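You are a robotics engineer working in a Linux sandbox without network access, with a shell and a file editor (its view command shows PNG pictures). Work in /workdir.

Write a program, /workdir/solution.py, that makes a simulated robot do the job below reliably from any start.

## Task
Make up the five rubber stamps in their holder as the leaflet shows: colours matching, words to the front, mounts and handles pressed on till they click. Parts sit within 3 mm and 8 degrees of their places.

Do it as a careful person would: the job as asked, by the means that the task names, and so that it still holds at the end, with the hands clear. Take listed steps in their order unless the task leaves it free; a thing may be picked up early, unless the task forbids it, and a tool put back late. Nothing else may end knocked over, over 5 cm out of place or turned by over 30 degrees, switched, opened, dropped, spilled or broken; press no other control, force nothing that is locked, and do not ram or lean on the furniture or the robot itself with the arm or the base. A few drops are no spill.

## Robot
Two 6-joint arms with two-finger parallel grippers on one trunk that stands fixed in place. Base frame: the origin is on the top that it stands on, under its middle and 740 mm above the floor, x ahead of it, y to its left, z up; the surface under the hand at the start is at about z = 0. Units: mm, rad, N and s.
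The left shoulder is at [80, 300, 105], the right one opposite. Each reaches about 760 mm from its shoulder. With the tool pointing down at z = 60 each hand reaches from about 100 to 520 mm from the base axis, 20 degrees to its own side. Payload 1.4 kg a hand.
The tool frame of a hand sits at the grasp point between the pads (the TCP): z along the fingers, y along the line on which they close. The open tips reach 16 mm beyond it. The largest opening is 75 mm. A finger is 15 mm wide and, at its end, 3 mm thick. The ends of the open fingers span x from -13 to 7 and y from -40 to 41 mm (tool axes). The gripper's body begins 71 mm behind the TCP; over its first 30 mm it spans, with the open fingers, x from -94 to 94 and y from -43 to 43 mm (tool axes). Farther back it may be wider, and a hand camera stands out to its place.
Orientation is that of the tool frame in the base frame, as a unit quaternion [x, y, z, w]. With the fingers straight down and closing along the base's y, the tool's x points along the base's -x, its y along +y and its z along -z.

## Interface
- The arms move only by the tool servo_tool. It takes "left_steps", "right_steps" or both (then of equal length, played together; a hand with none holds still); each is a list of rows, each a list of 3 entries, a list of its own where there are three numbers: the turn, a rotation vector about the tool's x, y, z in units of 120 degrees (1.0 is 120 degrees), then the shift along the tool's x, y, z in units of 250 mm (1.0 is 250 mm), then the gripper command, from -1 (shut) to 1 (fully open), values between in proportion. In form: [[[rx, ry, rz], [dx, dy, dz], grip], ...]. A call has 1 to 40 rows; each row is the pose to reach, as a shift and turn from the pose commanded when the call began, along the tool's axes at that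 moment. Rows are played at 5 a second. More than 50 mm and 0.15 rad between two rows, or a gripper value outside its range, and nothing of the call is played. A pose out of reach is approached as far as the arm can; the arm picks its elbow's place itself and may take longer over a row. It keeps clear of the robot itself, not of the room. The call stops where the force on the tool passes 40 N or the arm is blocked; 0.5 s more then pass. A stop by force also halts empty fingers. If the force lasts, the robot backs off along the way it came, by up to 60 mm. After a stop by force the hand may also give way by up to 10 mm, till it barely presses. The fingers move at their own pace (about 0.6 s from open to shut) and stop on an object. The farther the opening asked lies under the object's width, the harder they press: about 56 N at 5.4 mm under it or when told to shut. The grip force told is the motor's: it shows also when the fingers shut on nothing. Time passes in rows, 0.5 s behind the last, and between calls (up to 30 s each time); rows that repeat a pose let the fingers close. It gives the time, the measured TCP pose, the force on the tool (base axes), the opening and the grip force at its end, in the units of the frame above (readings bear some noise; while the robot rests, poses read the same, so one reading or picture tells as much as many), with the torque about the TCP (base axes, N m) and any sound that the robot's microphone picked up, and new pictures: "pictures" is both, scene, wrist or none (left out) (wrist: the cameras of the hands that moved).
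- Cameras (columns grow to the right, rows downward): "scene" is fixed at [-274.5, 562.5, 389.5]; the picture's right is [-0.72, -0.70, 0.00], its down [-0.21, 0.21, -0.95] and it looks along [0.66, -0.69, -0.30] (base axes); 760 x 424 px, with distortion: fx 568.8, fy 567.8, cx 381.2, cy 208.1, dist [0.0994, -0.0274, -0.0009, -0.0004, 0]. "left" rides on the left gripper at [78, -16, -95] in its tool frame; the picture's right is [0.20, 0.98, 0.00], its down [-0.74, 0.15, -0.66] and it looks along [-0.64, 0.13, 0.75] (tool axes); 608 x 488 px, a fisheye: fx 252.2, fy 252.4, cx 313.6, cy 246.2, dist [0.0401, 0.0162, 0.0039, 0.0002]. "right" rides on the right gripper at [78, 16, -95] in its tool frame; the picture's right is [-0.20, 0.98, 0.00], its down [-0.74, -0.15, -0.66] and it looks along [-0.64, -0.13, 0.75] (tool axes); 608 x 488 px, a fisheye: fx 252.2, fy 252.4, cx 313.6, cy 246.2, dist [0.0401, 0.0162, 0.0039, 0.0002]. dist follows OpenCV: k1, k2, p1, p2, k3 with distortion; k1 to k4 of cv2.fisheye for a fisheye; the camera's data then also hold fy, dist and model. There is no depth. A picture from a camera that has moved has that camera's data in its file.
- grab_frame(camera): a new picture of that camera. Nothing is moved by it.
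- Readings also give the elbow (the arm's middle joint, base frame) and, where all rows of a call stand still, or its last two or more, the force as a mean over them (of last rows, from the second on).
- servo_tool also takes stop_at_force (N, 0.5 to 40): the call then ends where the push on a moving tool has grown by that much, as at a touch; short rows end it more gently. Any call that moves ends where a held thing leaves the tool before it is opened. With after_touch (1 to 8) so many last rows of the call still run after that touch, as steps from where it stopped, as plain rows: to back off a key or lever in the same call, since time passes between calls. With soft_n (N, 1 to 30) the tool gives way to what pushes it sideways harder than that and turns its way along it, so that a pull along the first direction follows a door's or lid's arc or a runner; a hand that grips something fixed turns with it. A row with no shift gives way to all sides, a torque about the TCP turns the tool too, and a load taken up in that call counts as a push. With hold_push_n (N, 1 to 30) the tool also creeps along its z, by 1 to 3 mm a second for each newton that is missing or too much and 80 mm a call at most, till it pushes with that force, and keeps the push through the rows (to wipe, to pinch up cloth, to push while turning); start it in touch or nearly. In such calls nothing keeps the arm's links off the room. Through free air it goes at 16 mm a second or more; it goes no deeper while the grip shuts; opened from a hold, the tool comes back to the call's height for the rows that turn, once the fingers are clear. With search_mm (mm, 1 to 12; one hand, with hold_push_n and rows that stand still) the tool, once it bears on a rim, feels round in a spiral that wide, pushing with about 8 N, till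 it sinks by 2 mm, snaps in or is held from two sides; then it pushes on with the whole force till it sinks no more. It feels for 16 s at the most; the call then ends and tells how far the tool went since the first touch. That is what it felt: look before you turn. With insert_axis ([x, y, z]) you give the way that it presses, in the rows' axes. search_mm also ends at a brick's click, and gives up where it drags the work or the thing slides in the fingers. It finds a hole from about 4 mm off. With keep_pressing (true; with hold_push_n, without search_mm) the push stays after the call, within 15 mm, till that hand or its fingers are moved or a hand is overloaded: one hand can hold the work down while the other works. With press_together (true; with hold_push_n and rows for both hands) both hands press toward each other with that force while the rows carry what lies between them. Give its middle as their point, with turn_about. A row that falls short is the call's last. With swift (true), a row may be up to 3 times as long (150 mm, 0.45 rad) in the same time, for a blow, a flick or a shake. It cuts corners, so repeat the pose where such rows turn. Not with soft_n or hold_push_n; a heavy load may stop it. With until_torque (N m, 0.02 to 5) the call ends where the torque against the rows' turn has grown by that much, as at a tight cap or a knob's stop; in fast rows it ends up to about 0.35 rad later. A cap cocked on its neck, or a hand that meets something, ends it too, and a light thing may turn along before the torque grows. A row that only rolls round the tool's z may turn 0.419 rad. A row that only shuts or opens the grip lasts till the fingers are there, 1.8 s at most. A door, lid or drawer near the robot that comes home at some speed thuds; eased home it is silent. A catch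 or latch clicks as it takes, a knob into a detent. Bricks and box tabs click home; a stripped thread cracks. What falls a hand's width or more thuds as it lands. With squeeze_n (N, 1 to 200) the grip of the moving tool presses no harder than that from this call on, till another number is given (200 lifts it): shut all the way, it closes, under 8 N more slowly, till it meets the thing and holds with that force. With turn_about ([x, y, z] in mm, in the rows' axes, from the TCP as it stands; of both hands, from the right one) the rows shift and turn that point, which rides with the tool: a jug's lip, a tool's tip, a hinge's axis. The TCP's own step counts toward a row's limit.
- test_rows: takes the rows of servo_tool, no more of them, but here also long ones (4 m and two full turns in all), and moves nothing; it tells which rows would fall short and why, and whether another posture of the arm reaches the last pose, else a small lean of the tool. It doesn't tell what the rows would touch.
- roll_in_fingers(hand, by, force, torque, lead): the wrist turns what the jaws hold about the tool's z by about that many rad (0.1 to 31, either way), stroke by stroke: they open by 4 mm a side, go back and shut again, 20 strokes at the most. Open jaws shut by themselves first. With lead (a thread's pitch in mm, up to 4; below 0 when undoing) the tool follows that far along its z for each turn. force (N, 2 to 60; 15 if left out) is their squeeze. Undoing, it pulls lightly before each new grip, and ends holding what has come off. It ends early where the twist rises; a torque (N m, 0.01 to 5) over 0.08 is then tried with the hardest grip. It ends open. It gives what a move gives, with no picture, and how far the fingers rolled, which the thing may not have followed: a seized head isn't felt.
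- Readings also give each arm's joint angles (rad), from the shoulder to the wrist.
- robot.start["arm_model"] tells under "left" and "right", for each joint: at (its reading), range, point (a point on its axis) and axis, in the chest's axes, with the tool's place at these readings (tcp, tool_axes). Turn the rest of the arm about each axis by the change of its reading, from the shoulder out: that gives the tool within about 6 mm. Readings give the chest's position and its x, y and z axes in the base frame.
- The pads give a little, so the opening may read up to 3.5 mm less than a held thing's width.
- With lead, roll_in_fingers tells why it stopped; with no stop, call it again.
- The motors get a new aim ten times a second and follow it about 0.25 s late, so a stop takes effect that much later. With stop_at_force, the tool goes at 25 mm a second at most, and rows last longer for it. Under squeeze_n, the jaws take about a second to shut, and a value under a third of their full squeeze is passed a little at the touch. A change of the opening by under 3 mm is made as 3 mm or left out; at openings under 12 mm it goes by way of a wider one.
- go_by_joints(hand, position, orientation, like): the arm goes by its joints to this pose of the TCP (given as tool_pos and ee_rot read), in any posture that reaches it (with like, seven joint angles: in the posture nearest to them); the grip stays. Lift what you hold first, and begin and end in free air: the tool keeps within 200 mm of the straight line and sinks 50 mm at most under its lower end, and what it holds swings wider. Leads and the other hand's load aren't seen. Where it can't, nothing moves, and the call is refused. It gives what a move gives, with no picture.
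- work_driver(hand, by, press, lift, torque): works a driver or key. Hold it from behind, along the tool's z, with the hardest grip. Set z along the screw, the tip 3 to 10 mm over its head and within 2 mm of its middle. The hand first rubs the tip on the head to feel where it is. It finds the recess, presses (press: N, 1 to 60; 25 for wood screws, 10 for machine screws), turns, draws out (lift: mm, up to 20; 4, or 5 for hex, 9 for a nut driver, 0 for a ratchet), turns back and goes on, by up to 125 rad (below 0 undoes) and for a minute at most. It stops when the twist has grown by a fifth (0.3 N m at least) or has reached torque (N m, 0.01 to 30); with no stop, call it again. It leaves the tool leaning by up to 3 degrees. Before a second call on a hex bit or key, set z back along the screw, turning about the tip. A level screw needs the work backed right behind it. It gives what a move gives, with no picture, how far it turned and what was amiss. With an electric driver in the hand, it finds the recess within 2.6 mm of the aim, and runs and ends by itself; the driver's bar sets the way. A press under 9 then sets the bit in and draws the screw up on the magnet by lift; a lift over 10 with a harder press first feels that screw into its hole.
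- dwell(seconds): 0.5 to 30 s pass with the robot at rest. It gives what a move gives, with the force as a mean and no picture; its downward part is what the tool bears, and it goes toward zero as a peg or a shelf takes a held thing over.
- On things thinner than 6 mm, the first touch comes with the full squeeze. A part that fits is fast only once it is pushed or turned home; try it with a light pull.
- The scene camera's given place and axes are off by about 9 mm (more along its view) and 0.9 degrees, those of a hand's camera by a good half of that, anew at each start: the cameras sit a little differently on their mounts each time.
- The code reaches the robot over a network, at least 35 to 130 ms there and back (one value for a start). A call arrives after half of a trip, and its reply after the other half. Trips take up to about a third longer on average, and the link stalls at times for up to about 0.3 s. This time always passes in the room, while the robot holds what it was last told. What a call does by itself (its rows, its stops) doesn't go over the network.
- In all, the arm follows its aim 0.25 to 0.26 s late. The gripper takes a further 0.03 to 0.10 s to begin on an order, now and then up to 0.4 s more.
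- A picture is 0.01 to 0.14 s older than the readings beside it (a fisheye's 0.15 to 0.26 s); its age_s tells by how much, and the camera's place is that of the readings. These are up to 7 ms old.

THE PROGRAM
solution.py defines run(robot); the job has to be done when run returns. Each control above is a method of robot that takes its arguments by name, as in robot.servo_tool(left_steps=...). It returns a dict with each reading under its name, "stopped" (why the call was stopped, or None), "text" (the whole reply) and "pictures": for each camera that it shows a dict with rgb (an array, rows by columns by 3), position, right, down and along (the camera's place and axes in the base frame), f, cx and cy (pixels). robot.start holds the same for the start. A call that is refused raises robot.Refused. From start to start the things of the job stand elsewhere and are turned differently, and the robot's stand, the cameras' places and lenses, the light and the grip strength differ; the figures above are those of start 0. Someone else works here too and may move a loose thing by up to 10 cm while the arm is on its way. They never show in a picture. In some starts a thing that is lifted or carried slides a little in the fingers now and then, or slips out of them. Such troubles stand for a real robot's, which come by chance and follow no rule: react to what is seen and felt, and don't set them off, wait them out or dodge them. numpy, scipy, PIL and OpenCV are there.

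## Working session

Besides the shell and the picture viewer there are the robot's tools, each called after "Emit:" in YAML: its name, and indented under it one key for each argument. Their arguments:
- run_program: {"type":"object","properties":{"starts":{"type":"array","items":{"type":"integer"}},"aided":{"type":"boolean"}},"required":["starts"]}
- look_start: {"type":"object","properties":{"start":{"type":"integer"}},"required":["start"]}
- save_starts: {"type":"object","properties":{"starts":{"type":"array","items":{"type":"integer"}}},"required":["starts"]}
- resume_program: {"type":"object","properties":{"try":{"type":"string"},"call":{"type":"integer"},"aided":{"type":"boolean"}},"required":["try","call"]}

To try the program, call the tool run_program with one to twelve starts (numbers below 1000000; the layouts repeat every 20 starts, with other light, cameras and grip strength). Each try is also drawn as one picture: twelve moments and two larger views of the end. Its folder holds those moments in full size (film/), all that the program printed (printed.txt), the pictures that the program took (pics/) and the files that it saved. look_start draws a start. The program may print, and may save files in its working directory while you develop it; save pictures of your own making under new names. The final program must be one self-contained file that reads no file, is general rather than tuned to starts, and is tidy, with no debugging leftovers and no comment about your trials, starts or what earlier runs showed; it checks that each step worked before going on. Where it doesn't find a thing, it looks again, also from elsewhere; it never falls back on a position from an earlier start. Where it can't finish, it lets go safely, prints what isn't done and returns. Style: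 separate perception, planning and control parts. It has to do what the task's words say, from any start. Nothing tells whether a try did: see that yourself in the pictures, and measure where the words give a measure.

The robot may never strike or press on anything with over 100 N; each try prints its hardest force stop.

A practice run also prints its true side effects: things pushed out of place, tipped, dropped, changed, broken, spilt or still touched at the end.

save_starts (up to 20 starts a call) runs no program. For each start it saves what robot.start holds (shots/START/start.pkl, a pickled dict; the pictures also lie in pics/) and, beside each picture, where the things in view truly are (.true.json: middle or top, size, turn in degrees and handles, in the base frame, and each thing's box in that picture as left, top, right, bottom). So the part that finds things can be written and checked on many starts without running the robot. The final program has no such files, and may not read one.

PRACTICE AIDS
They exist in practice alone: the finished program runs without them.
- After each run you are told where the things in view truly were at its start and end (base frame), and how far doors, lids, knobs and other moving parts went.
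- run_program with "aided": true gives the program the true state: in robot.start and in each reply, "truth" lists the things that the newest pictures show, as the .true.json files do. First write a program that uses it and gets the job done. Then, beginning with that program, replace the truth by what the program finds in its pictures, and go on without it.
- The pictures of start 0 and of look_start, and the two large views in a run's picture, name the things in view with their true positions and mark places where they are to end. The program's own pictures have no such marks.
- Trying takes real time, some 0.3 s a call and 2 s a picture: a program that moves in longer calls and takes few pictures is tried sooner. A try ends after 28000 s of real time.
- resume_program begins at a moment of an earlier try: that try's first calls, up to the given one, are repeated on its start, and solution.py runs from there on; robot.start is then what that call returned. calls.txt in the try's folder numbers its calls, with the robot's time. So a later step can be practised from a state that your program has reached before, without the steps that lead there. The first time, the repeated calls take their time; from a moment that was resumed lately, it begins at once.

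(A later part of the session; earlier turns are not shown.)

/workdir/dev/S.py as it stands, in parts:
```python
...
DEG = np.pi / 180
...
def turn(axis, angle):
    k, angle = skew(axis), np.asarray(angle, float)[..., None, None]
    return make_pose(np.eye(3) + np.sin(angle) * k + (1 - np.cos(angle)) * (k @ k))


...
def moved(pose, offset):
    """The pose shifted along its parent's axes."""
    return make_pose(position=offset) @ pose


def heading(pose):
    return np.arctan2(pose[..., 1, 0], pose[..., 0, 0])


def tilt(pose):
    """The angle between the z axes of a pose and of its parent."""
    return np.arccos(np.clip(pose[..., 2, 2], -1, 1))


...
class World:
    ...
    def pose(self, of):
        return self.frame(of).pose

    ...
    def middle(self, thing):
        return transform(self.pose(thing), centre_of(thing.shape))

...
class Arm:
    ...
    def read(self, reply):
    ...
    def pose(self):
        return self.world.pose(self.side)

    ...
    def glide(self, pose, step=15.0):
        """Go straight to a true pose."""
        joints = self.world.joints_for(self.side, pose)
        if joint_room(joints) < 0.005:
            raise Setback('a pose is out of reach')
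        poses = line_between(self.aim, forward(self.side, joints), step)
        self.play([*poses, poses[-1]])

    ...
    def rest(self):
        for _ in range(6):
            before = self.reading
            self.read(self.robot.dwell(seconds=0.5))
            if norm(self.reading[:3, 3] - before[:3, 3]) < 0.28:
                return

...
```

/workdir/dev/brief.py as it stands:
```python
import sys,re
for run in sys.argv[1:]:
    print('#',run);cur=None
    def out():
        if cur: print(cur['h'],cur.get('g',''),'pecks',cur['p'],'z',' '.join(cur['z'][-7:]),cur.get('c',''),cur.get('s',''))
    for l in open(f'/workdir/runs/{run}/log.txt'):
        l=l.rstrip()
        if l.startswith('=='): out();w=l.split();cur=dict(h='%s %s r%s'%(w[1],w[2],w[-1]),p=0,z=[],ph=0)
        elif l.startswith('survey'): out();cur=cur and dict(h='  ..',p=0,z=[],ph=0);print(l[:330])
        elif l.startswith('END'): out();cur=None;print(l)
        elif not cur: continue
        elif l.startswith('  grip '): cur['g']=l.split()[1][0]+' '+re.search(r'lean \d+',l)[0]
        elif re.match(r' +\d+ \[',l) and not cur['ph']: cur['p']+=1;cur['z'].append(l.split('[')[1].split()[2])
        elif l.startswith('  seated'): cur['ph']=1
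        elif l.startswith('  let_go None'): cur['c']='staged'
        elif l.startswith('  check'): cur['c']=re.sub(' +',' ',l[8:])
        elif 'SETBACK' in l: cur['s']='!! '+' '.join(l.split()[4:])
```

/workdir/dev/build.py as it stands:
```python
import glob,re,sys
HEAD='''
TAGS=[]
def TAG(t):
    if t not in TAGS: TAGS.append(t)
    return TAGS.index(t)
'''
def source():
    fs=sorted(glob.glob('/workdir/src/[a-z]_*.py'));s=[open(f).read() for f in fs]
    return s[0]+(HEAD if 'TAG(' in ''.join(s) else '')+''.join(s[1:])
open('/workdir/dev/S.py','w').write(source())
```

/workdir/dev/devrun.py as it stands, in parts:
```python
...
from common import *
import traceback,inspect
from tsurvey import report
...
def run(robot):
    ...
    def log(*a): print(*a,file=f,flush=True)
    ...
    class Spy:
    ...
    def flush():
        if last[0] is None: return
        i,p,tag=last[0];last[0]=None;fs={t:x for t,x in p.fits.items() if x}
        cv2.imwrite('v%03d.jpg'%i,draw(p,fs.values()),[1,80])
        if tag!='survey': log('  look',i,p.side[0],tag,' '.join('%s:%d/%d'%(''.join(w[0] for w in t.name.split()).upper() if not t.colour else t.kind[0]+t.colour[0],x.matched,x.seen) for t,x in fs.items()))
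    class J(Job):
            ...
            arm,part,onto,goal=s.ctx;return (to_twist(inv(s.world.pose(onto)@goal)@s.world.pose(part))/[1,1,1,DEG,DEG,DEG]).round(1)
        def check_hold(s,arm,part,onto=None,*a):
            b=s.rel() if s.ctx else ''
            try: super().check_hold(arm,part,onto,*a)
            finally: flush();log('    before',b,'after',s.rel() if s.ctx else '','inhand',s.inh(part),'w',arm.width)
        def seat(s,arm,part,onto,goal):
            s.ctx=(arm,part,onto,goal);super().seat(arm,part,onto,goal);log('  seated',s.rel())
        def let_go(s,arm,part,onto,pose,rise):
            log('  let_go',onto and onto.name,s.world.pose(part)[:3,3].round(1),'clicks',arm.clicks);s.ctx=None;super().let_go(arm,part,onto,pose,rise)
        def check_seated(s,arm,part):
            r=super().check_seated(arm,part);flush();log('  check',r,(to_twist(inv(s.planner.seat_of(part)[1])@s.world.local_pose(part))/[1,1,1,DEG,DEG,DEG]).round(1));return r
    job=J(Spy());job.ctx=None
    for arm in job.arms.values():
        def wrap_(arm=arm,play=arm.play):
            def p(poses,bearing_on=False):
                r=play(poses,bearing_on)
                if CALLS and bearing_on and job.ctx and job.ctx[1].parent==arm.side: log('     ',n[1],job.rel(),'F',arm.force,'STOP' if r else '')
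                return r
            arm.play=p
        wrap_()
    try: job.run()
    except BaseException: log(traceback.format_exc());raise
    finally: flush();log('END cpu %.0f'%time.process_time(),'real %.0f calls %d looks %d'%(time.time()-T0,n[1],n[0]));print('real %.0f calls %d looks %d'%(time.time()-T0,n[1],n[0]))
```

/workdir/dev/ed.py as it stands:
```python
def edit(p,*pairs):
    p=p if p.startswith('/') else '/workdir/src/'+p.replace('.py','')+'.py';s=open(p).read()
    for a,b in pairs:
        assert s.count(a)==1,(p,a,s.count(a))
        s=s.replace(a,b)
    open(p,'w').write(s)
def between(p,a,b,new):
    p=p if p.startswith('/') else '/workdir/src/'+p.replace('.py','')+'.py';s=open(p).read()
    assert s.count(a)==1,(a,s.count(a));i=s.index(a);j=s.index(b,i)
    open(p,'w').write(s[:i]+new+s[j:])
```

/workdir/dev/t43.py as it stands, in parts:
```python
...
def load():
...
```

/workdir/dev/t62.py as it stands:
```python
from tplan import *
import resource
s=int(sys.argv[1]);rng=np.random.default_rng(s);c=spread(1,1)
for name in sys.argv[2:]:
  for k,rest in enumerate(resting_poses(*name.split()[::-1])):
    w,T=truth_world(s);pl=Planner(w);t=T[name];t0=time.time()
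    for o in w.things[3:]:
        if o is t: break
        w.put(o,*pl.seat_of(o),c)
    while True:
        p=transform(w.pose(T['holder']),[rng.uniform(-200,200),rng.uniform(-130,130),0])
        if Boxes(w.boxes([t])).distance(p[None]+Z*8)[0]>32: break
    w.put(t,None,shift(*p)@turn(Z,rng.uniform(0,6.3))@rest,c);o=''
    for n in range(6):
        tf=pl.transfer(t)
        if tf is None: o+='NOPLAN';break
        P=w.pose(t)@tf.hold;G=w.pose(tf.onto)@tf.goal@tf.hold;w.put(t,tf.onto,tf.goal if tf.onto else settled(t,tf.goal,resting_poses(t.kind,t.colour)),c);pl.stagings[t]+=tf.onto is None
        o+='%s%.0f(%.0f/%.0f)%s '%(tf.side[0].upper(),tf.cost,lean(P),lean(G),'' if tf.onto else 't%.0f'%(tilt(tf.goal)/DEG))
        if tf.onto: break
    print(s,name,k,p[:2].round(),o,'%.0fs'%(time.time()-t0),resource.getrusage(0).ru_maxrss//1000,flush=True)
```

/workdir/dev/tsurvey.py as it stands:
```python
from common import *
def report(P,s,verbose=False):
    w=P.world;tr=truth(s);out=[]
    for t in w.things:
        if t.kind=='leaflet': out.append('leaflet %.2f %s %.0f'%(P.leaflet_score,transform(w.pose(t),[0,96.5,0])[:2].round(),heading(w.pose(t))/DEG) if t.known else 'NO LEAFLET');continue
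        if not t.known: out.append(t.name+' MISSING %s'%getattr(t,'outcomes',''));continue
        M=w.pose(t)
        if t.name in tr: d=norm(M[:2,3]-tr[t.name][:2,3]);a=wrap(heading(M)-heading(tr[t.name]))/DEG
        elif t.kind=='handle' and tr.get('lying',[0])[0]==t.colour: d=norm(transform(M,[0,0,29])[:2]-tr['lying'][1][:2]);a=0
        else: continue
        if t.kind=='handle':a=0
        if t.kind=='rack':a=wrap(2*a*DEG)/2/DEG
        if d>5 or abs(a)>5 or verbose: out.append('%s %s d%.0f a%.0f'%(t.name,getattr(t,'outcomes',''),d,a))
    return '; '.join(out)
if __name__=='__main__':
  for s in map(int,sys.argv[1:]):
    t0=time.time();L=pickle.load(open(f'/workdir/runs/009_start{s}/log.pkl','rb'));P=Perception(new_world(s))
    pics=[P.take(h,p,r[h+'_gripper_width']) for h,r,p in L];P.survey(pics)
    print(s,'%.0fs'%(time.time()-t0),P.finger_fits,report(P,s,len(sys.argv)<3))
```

```bash
cd /workdir/dev; export OMP_NUM_THREADS=1; sed -i "s/resting_poses(t.kind,t.colour)),c)/resting_poses(t.kind,t.colour)),c)/; s/'z%.0f'%tf.goal\[2,2\]/'t%.0f'%(tilt(tf.goal)\/DEG)/" t62.py; (timeout 280 python t62.py 3 'red die' 'green handle' > /tmp/a.txt 2>&1 & timeout 280 python t62.py 12 'blue mount' 'red handle' > /tmp/b.txt 2>&1; wait); cat /tmp/a.txt /tmp/b.txt
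```

```text
3 red die 0 [131. -18.] R0(0/0)  1s 138
3 red die 1 [ 140. -220.] R118(30/0)t90 L62(22/37)t31 R0(0/0)  3s 143
3 red die 2 [ 147. -176.] R61(30/30)t30 R0(0/0)  3s 155
3 red die 3 [  90. -112.] R60(30/30)t30 R0(0/0)  3s 155
3 red die 4 [ 302. -137.] R60(30/30)t30 R0(0/0)  3s 178
3 red die 5 [ 200. -349.] R130(14/44)t96 L61(30/30)t30 R0(0/0)  4s 178
3 red die 6 [ 184. -267.] R117(30/44)t80 L61(30/30)t30 R0(0/0)  5s 178
3 green handle 0 [288.  11.] L17(44/37)  1s 178
3 green handle 1 [ 144. -177.] R0(0/0)  1s 178
3 green handle 2 [310. -61.] R62(37/37)t106 R26(30/51)  3s 178
12 blue mount 0 [134. -71.] R1(7/7)  2s 181
12 blue mount 1 [ 220. -184.] R61(20/44)t26 R0(0/0)  3s 191
12 blue mount 2 [155. -89.] R61(30/30)t30 R0(0/0)  5s 191
12 blue mount 3 [ 485. -149.] R77(7/44)t39 R0(0/0)  2s 191
12 blue mount 4 [ 203. -126.] L19(44/46)t0 R8(20/20)  3s 191
12 blue mount 5 [378. -94.] R131(44/44)t92 R66(20/44)t26 R0(0/0)  3s 191
12 red handle 0 [227. 118.] R21(14/14)t81 R15(44/37)  1s 191
12 red handle 1 [ 171. -111.] R0(0/0)  1s 191
12 red handle 2 [ 331. -304.] R62(37/37)t106 L26(30/51)  2s 191
```

```bash
cd /workdir/dev; export OMP_NUM_THREADS=1; python - <<'E'
from ed import *
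edit('/workdir/dev/devrun.py',
("        def check_hold(s,arm,part,onto=None,*a):\n","        def check_hold(s,arm,part,onto=None,*a):\n            if onto is not None: s.drop(arm,part,'hover')\n"),
("            s.ctx=(arm,part,onto,goal);super()","            s.drop(arm,part,'lift');s.drop(arm,part,'high');s.ctx=(arm,part,onto,goal);super()"),
('''        def check_seated(s,arm,part):
            r=super().check_seated(arm,part);''','''        def drop(s,arm,part,mode):
            if INJ.get(part.name)!=mode: return
            del INJ[part.name];log('  INJECT',mode)
            if mode=='high': arm.glide(moved(arm.pose(),Z*50)@turn(Y,-0.5))
            arm.read(arm.robot.servo_tool(**{arm.side+'_steps':[[[0,0,0],[0,0,0],g] for g in (1,1,1,1,-1,-1,-1,-1,-1)]}))
        def locate(s,thing):
            super().locate(thing);flush();M=s.world.pose(thing);log('  located',thing.name,s.world.middle(thing).round(1),'tilt %.0f head %.0f'%(tilt(M)/DEG,heading(M)/DEG),thing.tumbled,getattr(thing,'outcomes',''))
        def inspect(s):
            flush();log('== final inspect call',n[1],'t 0 real %.0f'%(time.time()-T0));return super().inspect()
        def check_seated(s,picture,part):
            r=super().check_seated(picture,part);'''),
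("    job=J(Spy());job.ctx=None\n","""    INJ=json.load(open('/workdir/dev/inject.json')).get(str(start),{})
    job=J(Spy());job.ctx=None
    he=job.perception.has_entered
    def he2(*a): r=he(*a);flush();log('    entered',r);return r
    job.perception.has_entered=he2
"""),
("        def wrap_(arm=arm,play=arm.play):\n","""        def wrap_(arm=arm,play=arm.play,cd=arm.come_down_to,rest=arm.rest):
            def c(pose,start):
                zs=[]
                def r(): z=arm.pose()[2,3]-pose[2,3];rest();zs.append('%.1f>%.1f'%(z,arm.pose()[2,3]-pose[2,3]))
                arm.rest=r
                try: return cd(pose,start)
                finally: arm.rest=rest;log('  down',*zs)
            arm.come_down_to=c
"""),
("'END cpu %.0f'%time.process_time(),","'END cpu %.0f rss %d'%(time.process_time(),resource.getrusage(0).ru_maxrss//1000),"),
("import traceback,inspect","import traceback,inspect,resource"),
)
edit('/workdir/dev/brief.py',("elif l.startswith('  seated'): cur['ph']=1","elif l.startswith('  seated'): cur['ph']=1\n        elif l.startswith('    entered False'): cur['z'].append('NOT-IN')\n        elif l.startswith('  INJECT'): cur['z'].append('INJ')"))
E
echo '{}' > inject.json; python build.py; (timeout 500 python tplan.py 0 1 2 3 4 5 6 7 8 9 > /tmp/a.txt 2>&1 & timeout 500 python tplan.py 10 11 12 13 14 15 16 17 18 19 > /tmp/b.txt 2>&1; wait); cat /tmp/a.txt /tmp/b.txt; df -h /workdir | tail -1; du -sh ../runs
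```

```text
0 23s 42 db:R1 dr:L4 dg:L7R0 dy:L9(20/20)R0 mb:R1 mr:R2 hr:L16(44/37)
1 24s 43 db:R22(30/30)R0 dg:R1 dw:L7R0 mb:R5(22/22) mr:R12(37/37)R0 mw:R3 hr:R1 hg:R1
2 25s 48 db:R1 dr:R1 dy:L7R0 dw:R1 mb:R8(22/22)R0 mr:R9(22/22) my:R2 mw:R2
3 14s 38 db:L3 dr:L2 dg:L7R0 dy:R1 dw:R1
4 20s 46 db:L8R0 dg:R2 dy:L7R0 dw:R1 mb:R2 mr:R2 hb:R1
5 17s 44 db:L4 dr:L4 dg:L8R0 dy:L7R0 hr:R2 hy:R1
6 13s 29 db:L7(22/22) dg:R1 dw:R1 mb:? mw:? hb:? hr:R2 hg:R5(22/22) hy:R2 hw:?
7 23s 48 dr:R2 dg:L8R0 dy:R5(22/22) dw:L7R0 hr:R1 hg:R20R18(37/44)
8 21s 42 dr:L7(22/22) dy:R1 dw:L7R0 mb:R4
9 16s 42 dg:R5(22/22) dy:L7R0 mb:R2 mr:R2
10 28s 50 db:L2 dr:L7R0 dg:L7R0 dy:L10(22/22)R0 dw:R1 hb:R1 hr:R2 hy:R1 hw:R1
11 23s 45 dg:L7R0 dy:L7R0 dw:R5 mr:R2 mg:R6(20/20)
12 19s 42 db:L2 dg:R1 dw:R3 mb:R5 mr:R12(30/30)R0 mw:R2 hb:R1 hr:R1 hg:R1 hy:R1 hw:R1
13 28s 53 dr:L16(30/30)R0 dy:L11(30/30) dw:L7R0 mr:R5(22/22) my:R1
14 21s 46 db:L2 dr:L7(22/22) dg:R1 dy:L7R0 mb:R2 mr:R2 hb:R1 hr:L17(44/37)
15 26s 52 db:L3 dr:R1 dg:R1 dy:R5R0 dw:L17(30/30)R0 mb:R12(30/30)R0 mr:R17(44/44)R0 my:R8(22/22)R0 mw:R2 hg:R1 hw:R1
16 22s 43 dg:L7R0 dw:? mb:R6(20/20) mr:R29(44/44)R0 my:R3 mw:? hg:R1 hw:R2
17 27s 54 db:R2 dg:L9(22/22)R0 dy:L7R0 dw:R2 mr:R8(22/22)R0 hr:R22(22/22)R15(44/37)
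18 20s 41 db:? dy:R1 dw:R4 mb:? mr:R5(22/22) my:R5R0 hb:R4 hw:R1
19 37s 47 db:R4 dy:L5 mb:R9(30/30) mr:R7(20/20) hg:R23(22/22)R15(44/37)
/dev/vda        252G  4.8G   77G   6% /
3.1G	../runs
```

Emit:
run_program:
  starts: [42,44,46,49,51,53,54,57]

```text
start 42: the program ran to its end; ended at 1201 s after 727 calls; force stops 0; side effects: none; picture: runs/024_start42/film.png
truly, at the start (base frame, mm): stamp holder middle [304.0, -193.0, 10.0], turned -39.0 degrees; blue stamp die middle [225.0, 124.0, 8.0], turned -110.0 degrees; red stamp die middle [136.0, 116.0, 8.0], turned 122.0 degrees; green stamp die middle [228.0, 17.0, 8.0], turned 54.0 degrees; yellow stamp die middle [251.0, 239.0, 8.0], turned -32.0 degrees; white stamp die middle [365.0, 38.0, 8.0], turned -87.0 degrees; received stamp mount middle [581.0, -193.0, 9.0], turned -45.0 degrees; blue stamp handle middle [414.0, -145.0, 35.0], turned -50.0 degrees; urgent stamp mount middle [595.0, -303.0, 9.0], turned 46.0 degrees; red stamp handle middle [294.0, -3.0, 35.0], turned -50.0 degrees; copy stamp mount middle [413.0, -413.0, 9.0], turned -62.0 degrees; green stamp handle middle [454.0, -193.0, 35.0], turned -50.0 degrees; paid stamp mount middle [538.0, -268.0, 9.0], turned -55.0 degrees; yellow stamp handle middle [334.0, -51.0, 35.0], turned -50.0 degrees; void stamp mount middle [543.0, -448.0, 9.0], turned -46.0 degrees; white stamp handle middle [374.0, -98.0, 35.0], turned -50.0 degrees
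truly, at the end (base frame, mm): stamp holder middle [304.0, -193.0, 10.0], turned -39.0 degrees; blue stamp die middle [206.0, -114.0, 24.0], turned -39.0 degrees; red stamp die middle [264.0, -160.0, 24.0], turned -39.0 degrees; green stamp die middle [317.0, -203.0, 24.0], turned -39.0 degrees; yellow stamp die middle [367.0, -243.0, 24.0], turned -39.0 degrees; white stamp die middle [411.0, -280.0, 24.0], turned -39.0 degrees; received stamp mount middle [206.0, -114.0, 35.0], turned -39.0 degrees; blue stamp handle middle [206.0, -114.0, 63.0], turned -159.0 degrees; urgent stamp mount middle [264.0, -160.0, 35.0], turned -39.0 degrees; red stamp handle middle [264.0, -160.0, 63.0], turned -23.0 degrees; copy stamp mount middle [317.0, -203.0, 35.0], turned -39.0 degrees; green stamp handle middle [317.0, -203.0, 63.0], turned -55.0 degrees; paid stamp mount middle [367.0, -243.0, 35.0], turned -39.0 degrees; yellow stamp handle middle [367.0, -243.0, 63.0], turned -114.0 degrees; void stamp mount middle [411.0, -280.0, 35.0], turned -39.0 degrees; white stamp handle middle [411.0, -280.0, 63.0], turned -9.0 degrees
All five stamps are made up.
real 868 calls 727 looks 112

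start 44: the program ran to its end; ended at 1212 s after 717 calls; force stops 0; side effects: none; picture: runs/024_start44/film.png
truly, at the start (base frame, mm): stamp holder middle [334.0, -194.0, 10.0], turned -92.0 degrees; blue stamp die middle [502.0, 78.0, 8.0], turned 72.0 degrees; red stamp die middle [236.0, -108.0, 8.0], turned -4.0 degrees; green stamp die middle [440.0, 12.0, 8.0], turned -116.0 degrees; yellow stamp die middle [434.0, 161.0, 8.0], turned -108.0 degrees; white stamp die middle [246.0, 124.0, 8.0], turned -121.0 degrees; received stamp mount middle [505.0, -510.0, 9.0], turned -93.0 degrees; blue stamp handle middle [424.0, -325.0, 35.0], turned -89.0 degrees; urgent stamp mount middle [412.0, -629.0, 9.0], turned -100.0 degrees; red stamp handle middle [419.0, -139.0, 35.0], turned -89.0 degrees; copy stamp mount middle [274.0, -499.0, 9.0], turned -153.0 degrees; green stamp handle middle [425.0, -387.0, 35.0], turned -89.0 degrees; paid stamp mount middle [366.0, -512.0, 9.0], turned -78.0 degrees; yellow stamp handle middle [421.0, -201.0, 35.0], turned -89.0 degrees; void stamp mount middle [314.0, -600.0, 9.0], turned -179.0 degrees; white stamp handle middle [422.0, -263.0, 35.0], turned -89.0 degrees
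truly, at the end (base frame, mm): stamp holder middle [334.0, -194.0, 10.0], turned -92.0 degrees; blue stamp die middle [340.0, -67.0, 24.0], turned -92.0 degrees; red stamp die middle [337.0, -141.0, 24.0], turned -92.0 degrees; green stamp die middle [334.0, -210.0, 24.0], turned -92.0 degrees; yellow stamp die middle [331.0, -274.0, 24.0], turned -92.0 degrees; white stamp die middle [329.0, -332.0, 24.0], turned -92.0 degrees; received stamp mount middle [340.0, -67.0, 35.0], turned -92.0 degrees; blue stamp handle middle [340.0, -67.0, 63.0], turned -138.0 degrees; urgent stamp mount middle [337.0, -141.0, 35.0], turned -93.0 degrees; red stamp handle middle [337.0, -141.0, 63.0], turned -78.0 degrees; copy stamp mount middle [334.0, -210.0, 35.0], turned -92.0 degrees; green stamp handle middle [334.0, -210.0, 63.0], turned 148.0 degrees; paid stamp mount middle [331.0, -274.0, 35.0], turned -92.0 degrees; yellow stamp handle middle [331.0, -274.0, 63.0], turned -107.0 degrees; void stamp mount middle [329.0, -332.0, 35.0], turned -92.0 degrees; white stamp handle middle [329.0, -332.0, 63.0], turned -33.0 degrees
All five stamps are made up.
real 845 calls 717 looks 113

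start 46: the program crashed; ended at 4654 s after 3616 calls; force stops 0; side effects: none; picture: runs/024_start46/film.png
truly, at the start (base frame, mm): stamp holder middle [311.0, -226.0, 10.0], turned -83.0 degrees; blue stamp die middle [492.0, 164.0, 8.0], turned -65.0 degrees; red stamp die middle [194.0, -143.0, 8.0], turned 4.0 degrees; green stamp die middle [302.0, 85.0, 8.0], turned -109.0 degrees; yellow stamp die middle [231.0, 75.0, 8.0], turned 87.0 degrees; white stamp die middle [374.0, 24.0, 8.0], turned 77.0 degrees; blue stamp handle middle [415.0, -286.0, 35.0], turned -89.0 degrees; urgent stamp mount middle [405.0, -581.0, 9.0], turned -65.0 degrees; red stamp handle middle [413.0, -100.0, 35.0], turned -89.0 degrees; copy stamp mount middle [212.0, -506.0, 9.0], turned -49.0 degrees; green stamp handle middle [415.0, -348.0, 35.0], turned -89.0 degrees; paid stamp mount middle [461.0, -490.0, 9.0], turned -105.0 degrees; yellow stamp handle middle [413.0, -162.0, 35.0], turned -89.0 degrees; white stamp handle middle [414.0, -224.0, 35.0], turned -89.0 degrees; handle block middle [414.0, -224.0, 8.0], turned -89.0 degrees; leaflet middle [564.0, -175.0, 133.0], turned -90.0 degrees
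truly, at the end (base frame, mm): stamp holder middle [311.0, -226.0, 10.0], turned -83.0 degrees; blue stamp die middle [296.0, -100.0, 24.0], turned -84.0 degrees; red stamp die middle [305.0, -175.0, 24.0], turned -83.0 degrees; white stamp die middle [328.0, -363.0, 24.0], turned -83.0 degrees; urgent stamp mount middle [305.0, -175.0, 35.0], turned -83.0 degrees; red stamp handle middle [305.0, -175.0, 63.0], turned 53.0 degrees; copy stamp mount middle [213.0, -508.0, 9.0], turned -50.0 degrees; green stamp handle middle [415.0, -348.0, 35.0], turned -89.0 degrees; yellow stamp handle middle [321.0, -305.0, 63.0], turned -67.0 degrees; void stamp mount middle [328.0, -363.0, 35.0], turned -83.0 degrees; white stamp handle middle [328.0, -363.0, 63.0], turned -37.0 degrees; handle block middle [414.0, -224.0, 8.0], turned -89.0 degrees
s they should
blue mount: the fingers did not close on it as they should
blue mount: the fingers did not close on it as they should
green mount: it is not to be found
green mount: it is not to be found
green mount: it is not to be found
green mount: it is not to be found
blue mount: the fingers did not close on it as they should
real 2462 calls 3616 looks 930
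Traceback (most recent call last):
  File "/workdir/dev/devrun.py", line 84, in run
    try: job.run()
         ~~~~~~~^^
  File "/workdir/dev/S.py", line 2411, in run
    self.install(part)
    ~~~~~~~~~~~~^^^^^^
  File "/workdir/dev/S.py", line 2385, in install
    self.advance(part)
    ~~~~~~~~~~~~^^^^^^
  File "/workdir/dev/devrun.py", line 36, in advance
    try: return super().advance(part)
                ~~~~~~~~~~~~~~~^^^^^^
  File "/workdir/dev/S.py", line 2334, in advance
    transfer = self.pick(part)
  File "/workdir/dev/S.py", line 2167, in pick
    self.grip(arm, part, transfer.hold, transfer.width)
    ~~~~~~~~~^^^^^^^^^^^^^^^^^^^^^^^^^^^^^^^^^^^^^^^^^^
  File "/workdir/dev/devrun.py", line 40, in grip
    super().grip(arm,part,hold,width);flush();s.h=hold;log('  gripped',arm.width,'inhand',s.inh(part))
    ~~~~~~~~~~~~^^^^^^^^^^^^^^^^^^^^^
  File "/workdir/dev/S.py", line 2183, in grip
    if arm.come_down_to(tool(), PICK_RISE) > 2.2:
       ~~~~~~~~~~~~~~~~^^^^^^^^^^^^^^^^^^^
  File "/workdir/dev/devrun.py", line 75, in c
    try: return cd(pose,start)
                ~~^^^^^^^^^^^^
  File "/workdir/dev/S.py", line 2000, in come_down_to
    self.descend(pose, start + 2, start - 2)
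    ~~~~~~~~~~~~^^^^^^^^^^^^^^^^^^^^^^^^^^^^
  File "/workdir/dev/S.py", line 1989, in descend
    self.play([*line_between(self.aim, clear, 6), *line_between(clear, poses[0], 15), *poses[1:]], bearing_on)
    ~~~~~~~~~^^^^^^^^^^^^^^^^^^^^^^^^^^^^^^^^^^^^^^^^^^^^^^^^^^^^^^^^^^^^^^^^^^^^^^^^^^^^^^^^^^^^^^^^^^^^^^^^^
  File "/workdir/dev/devrun.py", line 79, in p
    r=play(poses,bearing_on)
  File "/workdir/dev/S.py", line 1945, in play
    reply = self.robot.servo_tool(**{f'{self.side}_steps': rows})
  File "/workdir/dev/devrun.py", line 14, in call
    if time.process_time()>CAP: raise RuntimeError('cpu cap')
                                ^^^^^^^^^^^^^^^^^^^^^^^^^^^^^
RuntimeError: cpu cap

start 49: the program ran to its end; ended at 1165 s after 709 calls; force stops 0; side effects: none; picture: runs/024_start49/film.png
truly, at the start (base frame, mm): stamp holder middle [298.0, -261.0, 10.0], turned -87.0 degrees; blue stamp die middle [86.0, -102.0, 8.0], turned -18.0 degrees; red stamp die middle [358.0, -30.0, 8.0], turned 66.0 degrees; green stamp die middle [447.0, 75.0, 8.0], turned -31.0 degrees; yellow stamp die middle [434.0, 197.0, 8.0], turned 46.0 degrees; white stamp die middle [246.0, 51.0, 8.0], turned -95.0 degrees; received stamp mount middle [489.0, -530.0, 9.0], turned -92.0 degrees; blue stamp handle middle [400.0, -327.0, 35.0], turned -90.0 degrees; urgent stamp mount middle [439.0, -608.0, 9.0], turned -135.0 degrees; red stamp handle middle [401.0, -141.0, 35.0], turned -90.0 degrees; copy stamp mount middle [281.0, -482.0, 9.0], turned -135.0 degrees; green stamp handle middle [399.0, -389.0, 35.0], turned -90.0 degrees; paid stamp mount middle [423.0, -473.0, 9.0], turned 117.0 degrees; yellow stamp handle middle [400.0, -203.0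, 35.0], turned -90.0 degrees; void stamp mount middle [328.0, -608.0, 9.0], turned -76.0 degrees; white stamp handle middle [400.0, -265.0, 35.0], turned -90.0 degrees
truly, at the end (base frame, mm): stamp holder middle [298.0, -261.0, 10.0], turned -87.0 degrees; blue stamp die middle [292.0, -134.0, 24.0], turned -87.0 degrees; red stamp die middle [296.0, -208.0, 24.0], turned -87.0 degrees; green stamp die middle [298.0, -276.0, 24.0], turned -87.0 degrees; yellow stamp die middle [303.0, -341.0, 24.0], turned -87.0 degrees; white stamp die middle [306.0, -398.0, 24.0], turned -87.0 degrees; received stamp mount middle [292.0, -134.0, 35.0], turned -87.0 degrees; blue stamp handle middle [292.0, -134.0, 63.0], turned 33.0 degrees; urgent stamp mount middle [296.0, -208.0, 35.0], turned -87.0 degrees; red stamp handle middle [296.0, -208.0, 63.0], turned -72.0 degrees; copy stamp mount middle [298.0, -276.0, 35.0], turned -87.0 degrees; green stamp handle middle [298.0, -276.0, 63.0], turned 3.0 degrees; paid stamp mount middle [303.0, -341.0, 35.0], turned -87.0 degrees; yellow stamp handle middle [303.0, -341.0, 63.0], turned -12.0 degrees; void stamp mount middle [306.0, -398.0, 35.0], turned -86.0 degrees; white stamp handle middle [306.0, -398.0, 63.0], turned -56.0 degrees
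All five stamps are made up.
real 853 calls 709 looks 113

start 51: the program ran to its end; ended at 1244 s after 725 calls; force stops 0; side effects: none; picture: runs/024_start51/film.png
truly, at the start (base frame, mm): stamp holder middle [247.0, -220.0, 10.0], turned -90.0 degrees; blue stamp die middle [325.0, 70.0, 8.0], turned -23.0 degrees; red stamp die middle [435.0, -243.0, 8.0], turned 98.0 degrees; green stamp die middle [352.0, 196.0, 8.0], turned 67.0 degrees; yellow stamp die middle [506.0, 209.0, 8.0], turned -151.0 degrees; received stamp mount middle [408.0, -359.0, 9.0], turned -26.0 degrees; blue stamp handle middle [352.0, -198.0, 35.0], turned -90.0 degrees; urgent stamp mount middle [485.0, -535.0, 9.0], turned 105.0 degrees; red stamp handle middle [352.0, -12.0, 35.0], turned -90.0 degrees; green stamp handle middle [352.0, -260.0, 35.0], turned -90.0 degrees; paid stamp mount middle [370.0, -431.0, 9.0], turned -87.0 degrees; yellow stamp handle middle [352.0, -74.0, 35.0], turned -90.0 degrees; void stamp mount middle [155.0, -419.0, 9.0], turned -78.0 degrees; white stamp handle middle [352.0, -136.0, 35.0], turned -90.0 degrees; handle block middle [352.0, -136.0, 8.0], turned -90.0 degrees; leaflet middle [581.0, -180.0, 133.0], turned -90.0 degrees
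truly, at the end (base frame, mm): stamp holder middle [247.0, -220.0, 10.0], turned -90.0 degrees; blue stamp die middle [248.0, -93.0, 24.0], turned -90.0 degrees; red stamp die middle [246.0, -167.0, 24.0], turned -90.0 degrees; green stamp die middle [247.0, -235.0, 24.0], turned -90.0 degrees; yellow stamp die middle [247.0, -299.0, 24.0], turned -90.0 degrees; white stamp die middle [246.0, -358.0, 24.0], turned -90.0 degrees; received stamp mount middle [248.0, -93.0, 35.0], turned -91.0 degrees; blue stamp handle middle [248.0, -93.0, 63.0], turned -166.0 degrees; urgent stamp mount middle [246.0, -167.0, 35.0], turned -90.0 degrees; copy stamp mount middle [247.0, -235.0, 35.0], turned -90.0 degrees; green stamp handle middle [247.0, -235.0, 63.0], turned 29.0 degrees; paid stamp mount middle [247.0, -299.0, 35.0], turned -90.0 degrees; yellow stamp handle middle [247.0, -299.0, 63.0], turned -30.0 degrees; void stamp mount middle [246.0, -358.0, 35.0], turned -90.0 degrees; white stamp handle middle [246.0, -358.0, 63.0], turned -120.0 degrees; handle block middle [351.0, -137.0, 8.0], turned -90.0 degrees
red handle: no hand can take it
red handle: no hand can take it
red handle: no hand can take it
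red handle: there is no place to look from
red handle: there is no place to look from
red handle: there is no place to look from
red handle: there is no place to look from
red handle: there is no place to look from
red handle: there is no place to look from
red handle: there is no place to look from
red handle: there is no place to look from
red handle: there is no place to look from
red handle: there is no place to look from
red handle: there is no place to look from
red handle: there is no place to look from
red handle: there is no place to look from
Not done: red handle
real 921 calls 725 looks 116

start 53: the program ran to its end; ended at 1270 s after 740 calls; force stops 0; side effects: none; picture: runs/024_start53/film.png
truly, at the start (base frame, mm): stamp holder middle [258.0, -131.0, 10.0], turned -44.0 degrees; blue stamp die middle [133.0, 122.0, 8.0], turned -81.0 degrees; red stamp die middle [150.0, 221.0, 8.0], turned 19.0 degrees; green stamp die middle [263.0, 70.0, 8.0], turned -17.0 degrees; yellow stamp die middle [14.0, -161.0, 8.0], turned -60.0 degrees; white stamp die middle [-85.0, 164.0, 8.0], turned -13.0 degrees; received stamp mount middle [487.0, -192.0, 9.0], turned -28.0 degrees; blue stamp handle middle [360.0, -124.0, 35.0], turned -45.0 degrees; urgent stamp mount middle [580.0, -292.0, 9.0], turned -37.0 degrees; red stamp handle middle [228.0, 8.0, 35.0], turned -45.0 degrees; copy stamp mount middle [282.0, -294.0, 9.0], turned -41.0 degrees; green stamp handle middle [404.0, -168.0, 35.0], turned -45.0 degrees; paid stamp mount middle [517.0, -319.0, 9.0], turned 138.0 degrees; yellow stamp handle middle [272.0, -36.0, 35.0], turned -45.0 degrees; void stamp mount middle [450.0, -470.0, 9.0], turned 24.0 degrees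; white stamp handle middle [316.0, -80.0, 35.0], turned -45.0 degrees
truly, at the end (base frame, mm): stamp holder middle [258.0, -131.0, 10.0], turned -44.0 degrees; blue stamp die middle [168.0, -42.0, 24.0], turned -44.0 degrees; red stamp die middle [220.0, -93.0, 24.0], turned -44.0 degrees; green stamp die middle [269.0, -142.0, 24.0], turned -44.0 degrees; yellow stamp die middle [315.0, -186.0, 24.0], turned -44.0 degrees; white stamp die middle [356.0, -228.0, 24.0], turned -44.0 degrees; received stamp mount middle [168.0, -42.0, 35.0], turned -44.0 degrees; blue stamp handle middle [168.0, -42.0, 63.0], turned 60.0 degrees; urgent stamp mount middle [220.0, -93.0, 35.0], turned -44.0 degrees; red stamp handle middle [220.0, -93.0, 63.0], turned 46.0 degrees; copy stamp mount middle [269.0, -142.0, 35.0], turned -45.0 degrees; green stamp handle middle [269.0, -142.0, 63.0], turned 1.0 degrees; paid stamp mount middle [315.0, -186.0, 35.0], turned -44.0 degrees; yellow stamp handle middle [315.0, -186.0, 63.0], turned 31.0 degrees; void stamp mount middle [356.0, -228.0, 35.0], turned -44.0 degrees; white stamp handle middle [356.0, -228.0, 63.0], turned -29.0 degrees
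All five stamps are made up.
real 883 calls 740 looks 114

start 54: the program ran to its end; ended at 1308 s after 764 calls; force stops 0; side effects: none; picture: runs/024_start54/film.png
truly, at the start (base frame, mm): stamp holder middle [324.0, -185.0, 10.0], turned -89.0 degrees; blue stamp die middle [348.0, 87.0, 8.0], turned 28.0 degrees; red stamp die middle [399.0, 166.0, 8.0], turned -102.0 degrees; green stamp die middle [480.0, -308.0, 8.0], turned -65.0 degrees; yellow stamp die middle [254.0, 191.0, 8.0], turned -119.0 degrees; white stamp die middle [241.0, -217.0, 8.0], turned 15.0 degrees; received stamp mount middle [533.0, -472.0, 9.0], turned -114.0 degrees; blue stamp handle middle [407.0, -304.0, 35.0], turned -92.0 degrees; urgent stamp mount middle [422.0, -627.0, 9.0], turned -72.0 degrees; red stamp handle middle [461.0, -10.0, 11.0], turned 101.0 degrees; copy stamp mount middle [225.0, -471.0, 9.0], turned -114.0 degrees; green stamp handle middle [406.0, -366.0, 35.0], turned -92.0 degrees; paid stamp mount middle [369.0, -461.0, 9.0], turned -66.0 degrees; yellow stamp handle middle [411.0, -180.0, 35.0], turned -92.0 degrees; void stamp mount middle [440.0, -468.0, 9.0], turned -89.0 degrees; white stamp handle middle [409.0, -242.0, 35.0], turned -92.0 degrees
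truly, at the end (base frame, mm): stamp holder middle [324.0, -185.0, 10.0], turned -89.0 degrees; blue stamp die middle [322.0, -58.0, 24.0], turned -89.0 degrees; red stamp die middle [323.0, -133.0, 24.0], turned -89.0 degrees; green stamp die middle [323.0, -201.0, 24.0], turned -89.0 degrees; yellow stamp die middle [324.0, -264.0, 24.0], turned -89.0 degrees; white stamp die middle [326.0, -322.0, 24.0], turned -89.0 degrees; received stamp mount middle [322.0, -58.0, 35.0], turned -89.0 degrees; blue stamp handle middle [322.0, -58.0, 63.0], turned 166.0 degrees; urgent stamp mount middle [323.0, -133.0, 35.0], turned -89.0 degrees; red stamp handle middle [323.0, -133.0, 63.0], turned -174.0 degrees; copy stamp mount middle [323.0, -201.0, 35.0], turned -89.0 degrees; green stamp handle middle [323.0, -201.0, 63.0], turned -30.0 degrees; paid stamp mount middle [324.0, -264.0, 35.0], turned -89.0 degrees; yellow stamp handle middle [324.0, -264.0, 63.0], turned -120.0 degrees; void stamp mount middle [326.0, -322.0, 35.0], turned -88.0 degrees; white stamp handle middle [326.0, -322.0, 63.0], turned 62.0 degrees
All five stamps are made up.
real 900 calls 764 looks 117

start 57: the program ran to its end; ended at 1285 s after 771 calls; force stops 0; side effects: none; picture: runs/024_start57/film.png
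truly, at the start (base frame, mm): stamp holder middle [325.0, -244.0, 10.0], turned -86.0 degrees; blue stamp die middle [214.0, -140.0, 8.0], turned 86.0 degrees; red stamp die middle [226.0, 34.0, 8.0], turned -172.0 degrees; green stamp die middle [536.0, 36.0, 8.0], turned 64.0 degrees; yellow stamp die middle [328.0, 158.0, 8.0], turned 163.0 degrees; white stamp die middle [483.0, -102.0, 8.0], turned 90.0 degrees; received stamp mount middle [459.0, -494.0, 9.0], turned 158.0 degrees; blue stamp handle middle [414.0, -331.0, 35.0], turned -92.0 degrees; urgent stamp mount middle [539.0, -491.0, 9.0], turned 35.0 degrees; red stamp handle middle [447.0, 10.0, 11.0], turned 23.0 degrees; copy stamp mount middle [242.0, -496.0, 9.0], turned -35.0 degrees; green stamp handle middle [412.0, -393.0, 35.0], turned -92.0 degrees; paid stamp mount middle [329.0, -532.0, 9.0], turned -99.0 degrees; yellow stamp handle middle [418.0, -207.0, 35.0], turned -92.0 degrees; void stamp mount middle [369.0, -620.0, 9.0], turned -122.0 degrees; white stamp handle middle [416.0, -269.0, 35.0], turned -92.0 degrees
truly, at the end (base frame, mm): stamp holder middle [325.0, -244.0, 10.0], turned -86.0 degrees; blue stamp die middle [317.0, -117.0, 24.0], turned -86.0 degrees; red stamp die middle [323.0, -192.0, 24.0], turned -86.0 degrees; green stamp die middle [326.0, -260.0, 24.0], turned -87.0 degrees; yellow stamp die middle [331.0, -323.0, 24.0], turned -86.0 degrees; white stamp die middle [335.0, -381.0, 24.0], turned -86.0 degrees; received stamp mount middle [317.0, -117.0, 35.0], turned -86.0 degrees; blue stamp handle middle [317.0, -117.0, 63.0], turned -101.0 degrees; urgent stamp mount middle [323.0, -192.0, 35.0], turned -86.0 degrees; red stamp handle middle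 [323.0, -192.0, 63.0], turned 145.0 degrees; copy stamp mount middle [326.0, -260.0, 35.0], turned -87.0 degrees; green stamp handle middle [326.0, -260.0, 63.0], turned 123.0 degrees; paid stamp mount middle [331.0, -323.0, 35.0], turned -86.0 degrees; yellow stamp handle middle [331.0, -323.0, 63.0], turned 64.0 degrees; void stamp mount middle [335.0, -381.0, 35.0], turned -86.0 degrees; white stamp handle middle [335.0, -381.0, 63.0], turned 169.0 degrees
All five stamps are made up.
real 916 calls 771 looks 120
```

```bash
cd /workdir; python dev/brief.py 024_start46 | cut -c1-260 | head -50; python dev/brief.py 024_start51 | cut -c1-220 | sed -n '1,1p;16,28p'; tail -qn1 runs/024_*/log.txt
```

```text
# 024_start46
survey leaflet 2.92 [ 571. -177.] -90; blue die [154, 156, 153, 154] d7 a0; green mount MISSING [] [('left', [-1.1, 0.2, 0.3, -1.5, -3.5, 1.3]), ('right', [0.5, 0.1, 0.3, 3.7, -0.9, -0.1])] {'left': 8, 'right': 7}
blue die r286 l lean 14 pecks 2 z 5.1 1.2 True [ 0. 0.2 0. -0.1 0. -0.3] 
red die r322 r lean 0 pecks 2 z 3.5 -0.1 True [ 0.2 -0.3 -0. -0. 0. 0.5] 
green die r357 r lean 0 pecks 2 z 2.9 -1.2 True [ 0.2 -0.3 -0.1 0.1 0. 0.1] 
yellow die r398 r lean 0 pecks 2 z 3.1 -0.2 True [-0.4 0.4 0.1 -0. -0.1 0.1] 
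white die r435 r lean 7 pecks 2 z -0.3 -0.1 True [ 0.1 -0.3 0. -0. 0. 0.6] 
blue mount r469 r lean 0 pecks 0 z   !! the fingers did not close on it as they should
blue mount r489 r lean 0 pecks 0 z   !! the fingers did not close on it as they should
blue mount r509 r lean 0 pecks 0 z   !! the fingers did not close on it as they should
blue mount r522 r lean 0 pecks 0 z   !! the fingers did not close on it as they should
red mount r535 r lean 0 pecks 3 z 6.2 1.8 1.7 True [ 0.2 0.2 0.1 -0.2 0.1 0.3] 
green mount r564  pecks 0 z   
survey leaflet 2.92 [ 572. -177.] -90; blue die [154, 156, 153, 154] d330 a-18; red die [152, 154, 156, 157] d116 a-86; green die [164, 167, 163, 134] d329 a26; yellow die [114, 110, 115, 113] d392 a-170; white die [132, 131, 130, 131] d391 a-159; red mount [1
  ..  pecks 0 z   
survey leaflet 2.92 [ 571. -177.] -90; blue die [154, 156, 153, 154] d330 a-18; red die [152, 154, 156, 157] d116 a-86; green die [164, 167, 163, 134] d329 a26; yellow die [114, 110, 115, 113] d392 a-170; white die [132, 131, 130, 131] d391 a-159; red mount [1
  ..  pecks 0 z   
survey leaflet 2.92 [ 571. -177.] -90; blue die [154, 156, 153, 154] d330 a-18; red die [152, 154, 156, 157] d116 a-86; green die [164, 167, 163, 134] d329 a26; yellow die [114, 110, 115, 113] d392 a-170; white die [132, 131, 130, 131] d391 a-159; red mount [1
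  ..  pecks 0 z   
survey leaflet 2.92 [ 570. -177.] -90; blue die [154, 156, 153, 154] d330 a-18; red die [152, 154, 156, 157] d116 a-86; green die [164, 167, 163, 134] d329 a26; yellow die [114, 110, 115, 113] d392 a-170; white die [132, 131, 130, 131] d391 a-159; red mount [1
  ..  pecks 0 z   
survey leaflet 2.92 [ 570. -177.] -90; blue die [154, 156, 153, 154] d330 a-18; red die [152, 154, 156, 157] d116 a-86; green die [164, 167, 163, 134] d329 a26; yellow die [114, 110, 115, 113] d392 a-170; white die [132, 131, 130, 131] d391 a-159; red mount [1
  ..  pecks 0 z   
survey leaflet 2.92 [ 570. -177.] -90; blue die [154, 156, 153, 154] d330 a-18; red die [152, 154, 156, 157] d116 a-86; green die [164, 167, 163, 134] d329 a26; yellow die [114, 110, 115, 113] d392 a-169; white die [132, 131, 130, 131] d391 a-159; red mount [1
  ..  pecks 0 z   
survey leaflet 2.92 [ 570. -177.] -90; blue die [154, 156, 153, 154] d330 a-18; red die [152, 154, 156, 157] d116 a-86; green die [164, 167, 163, 134] d329 a26; yellow die [114, 110, 115, 113] d392 a-169; white die [132, 131, 130, 131] d391 a-159; red mount [1
  ..  pecks 0 z   
survey leaflet 2.92 [ 569. -176.] -90; blue die [154, 156, 153, 154] d330 a-18; red die [152, 154, 156, 157] d116 a-86; green die [164, 167, 163, 134] d329 a26; yellow die [114, 110, 115, 113] d392 a-169; white die [132, 131, 130, 131] d391 a-159; red mount [1
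  ..  pecks 0 z   !! it is not to be found
green mount r795  pecks 0 z   
survey leaflet 2.92 [ 569. -176.] -90; blue die [154, 156, 153, 154] d330 a-18; red die [152, 154, 156, 157] d116 a-86; green die [164, 167, 163, 134] d329 a26; yellow die [114, 110, 115, 113] d392 a-169; white die [132, 131, 130, 131] d391 a-159; red mount [1
  ..  pecks 0 z   
survey leaflet 2.92 [ 569. -176.] -90; blue die [154, 156, 153, 154] d330 a-18; red die [152, 154, 156, 157] d116 a-86; green die [164, 167, 163, 134] d329 a26; yellow die [114, 110, 115, 113] d392 a-169; white die [132, 131, 130, 131] d391 a-159; red mount [1
  ..  pecks 0 z   
survey leaflet 2.92 [ 569. -176.] -90; blue die [154, 156, 153, 154] d330 a-18; red die [152, 154, 156, 157] d116 a-86; green die [164, 167, 163, 134] d329 a26; yellow die [114, 110, 115, 113] d392 a-169; white die [132, 131, 130, 131] d391 a-159; red mount [1
  ..  pecks 0 z   
survey leaflet 2.92 [ 568. -176.] -90; blue die [154, 156, 153, 154] d330 a-18; red die [152, 154, 156, 157] d116 a-86; green die [164, 167, 163, 134] d329 a26; yellow die [114, 110, 115, 113] d392 a-169; white die [132, 131, 130, 131] d391 a-159; red mount [1
  ..  pecks 0 z   
survey leaflet 2.92 [ 568. -176.] -90; blue die [154, 156, 153, 154] d330 a-18; red die [152, 154, 156, 157] d116 a-86; green die [164, 167, 163, 134] d329 a26; yellow die [114, 110, 115, 113] d392 a-169; white die [132, 131, 130, 131] d391 a-159; red mount [1
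  ..  pecks 0 z   
survey leaflet 2.92 [ 568. -176.] -90; blue die [154, 156, 153, 154] d330 a-18; red die [152, 154, 156, 157] d116 a-86; green die [164, 167, 163, 134] d329 a26; yellow die [114, 110, 115, 113] d392 a-169; white die [132, 131, 130, 131] d391 a-159; red mount [1
  ..  pecks 0 z   
survey leaflet 2.92 [ 568. -176.] -90; blue die [154, 156, 153, 154] d330 a-18; red die [152, 154, 156, 157] d116 a-86; green die [164, 167, 163, 134] d329 a26; yellow die [114, 110, 115, 113] d392 a-169; white die [132, 131, 130, 131] d391 a-159; red mount [1
  ..  pecks 0 z   
survey leaflet 2.92 [ 567. -176.] -90; blue die [154, 156, 153, 154] d330 a-18; red die [152, 154, 156, 157] d116 a-86; green die [164, 167, 163, 134] d329 a26; yellow die [114, 110, 115, 113] d392 a-169; white die [132, 131, 130, 131] d391 a-159; red mount [1
  ..  pecks 0 z   !! it is not to be found
green mount r1000  pecks 0 z   
survey leaflet 2.92 [ 567. -176.] -90; blue die [154, 156, 153, 154] d330 a-18; red die [152, 154, 156, 157] d116 a-86; green die [164, 167, 163, 134] d329 a26; yellow die [114, 110, 115, 113] d392 a-169; white die [132, 131, 130, 131] d391 a-159; red mount [1
  ..  pecks 0 z   
survey leaflet 2.92 [ 567. -176.] -90; blue die [154, 156, 153, 154] d330 a-18; red die [152, 154, 156, 157] d116 a-86; green die [164, 167, 163, 134] d329 a26; yellow die [114, 110, 115, 113] d392 a-169; white die [132, 131, 130, 131] d391 a-159; red mount [1
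# 024_start51
red handle r760  pecks 0 z   !! no hand can take it
red handle r811  pecks 0 z   !! no hand can take it
red handle r814  pecks 0 z   !! no hand can take it
red handle r823  pecks 0 z   !! there is no place to look from
green handle r823 r lean 7 pecks 2 z 5.1 1.3 True [ 0.2 0.1 0. 0.1 0.1 -60. ] 
yellow handle r861 r lean 7 pecks 2 z 4.1 1.3 True [ -0.6 0.3 0.1 -0.5 -0.5 -120. ] 
white handle r890 r lean 7 pecks 2 z 3.6 0.7 True [ 0.1 -0.1 0. 0.1 -0.3 150. ] 
red handle r916  pecks 0 z   !! there is no place to look from
red handle r916  pecks 0 z   !! there is no place to look from
red handle r916  pecks 0 z   !! there is no place to look from
red handle r916  pecks 0 z   !! there is no place to look from
red handle r916  pecks 0 z   !! there is no place to look from
red handle r916  pecks 0 z   !! there is no place to look from
END cpu 149 rss 396 real 868 calls 727 looks 112
END cpu 140 rss 395 real 845 calls 717 looks 113
END cpu 520 rss 395 real 2462 calls 3616 looks 930
END cpu 142 rss 396 real 853 calls 709 looks 113
END cpu 189 rss 391 real 921 calls 725 looks 116
END cpu 157 rss 396 real 883 calls 740 looks 114
END cpu 168 rss 396 real 900 calls 764 looks 117
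END cpu 171 rss 396 real 916 calls 771 looks 120
```

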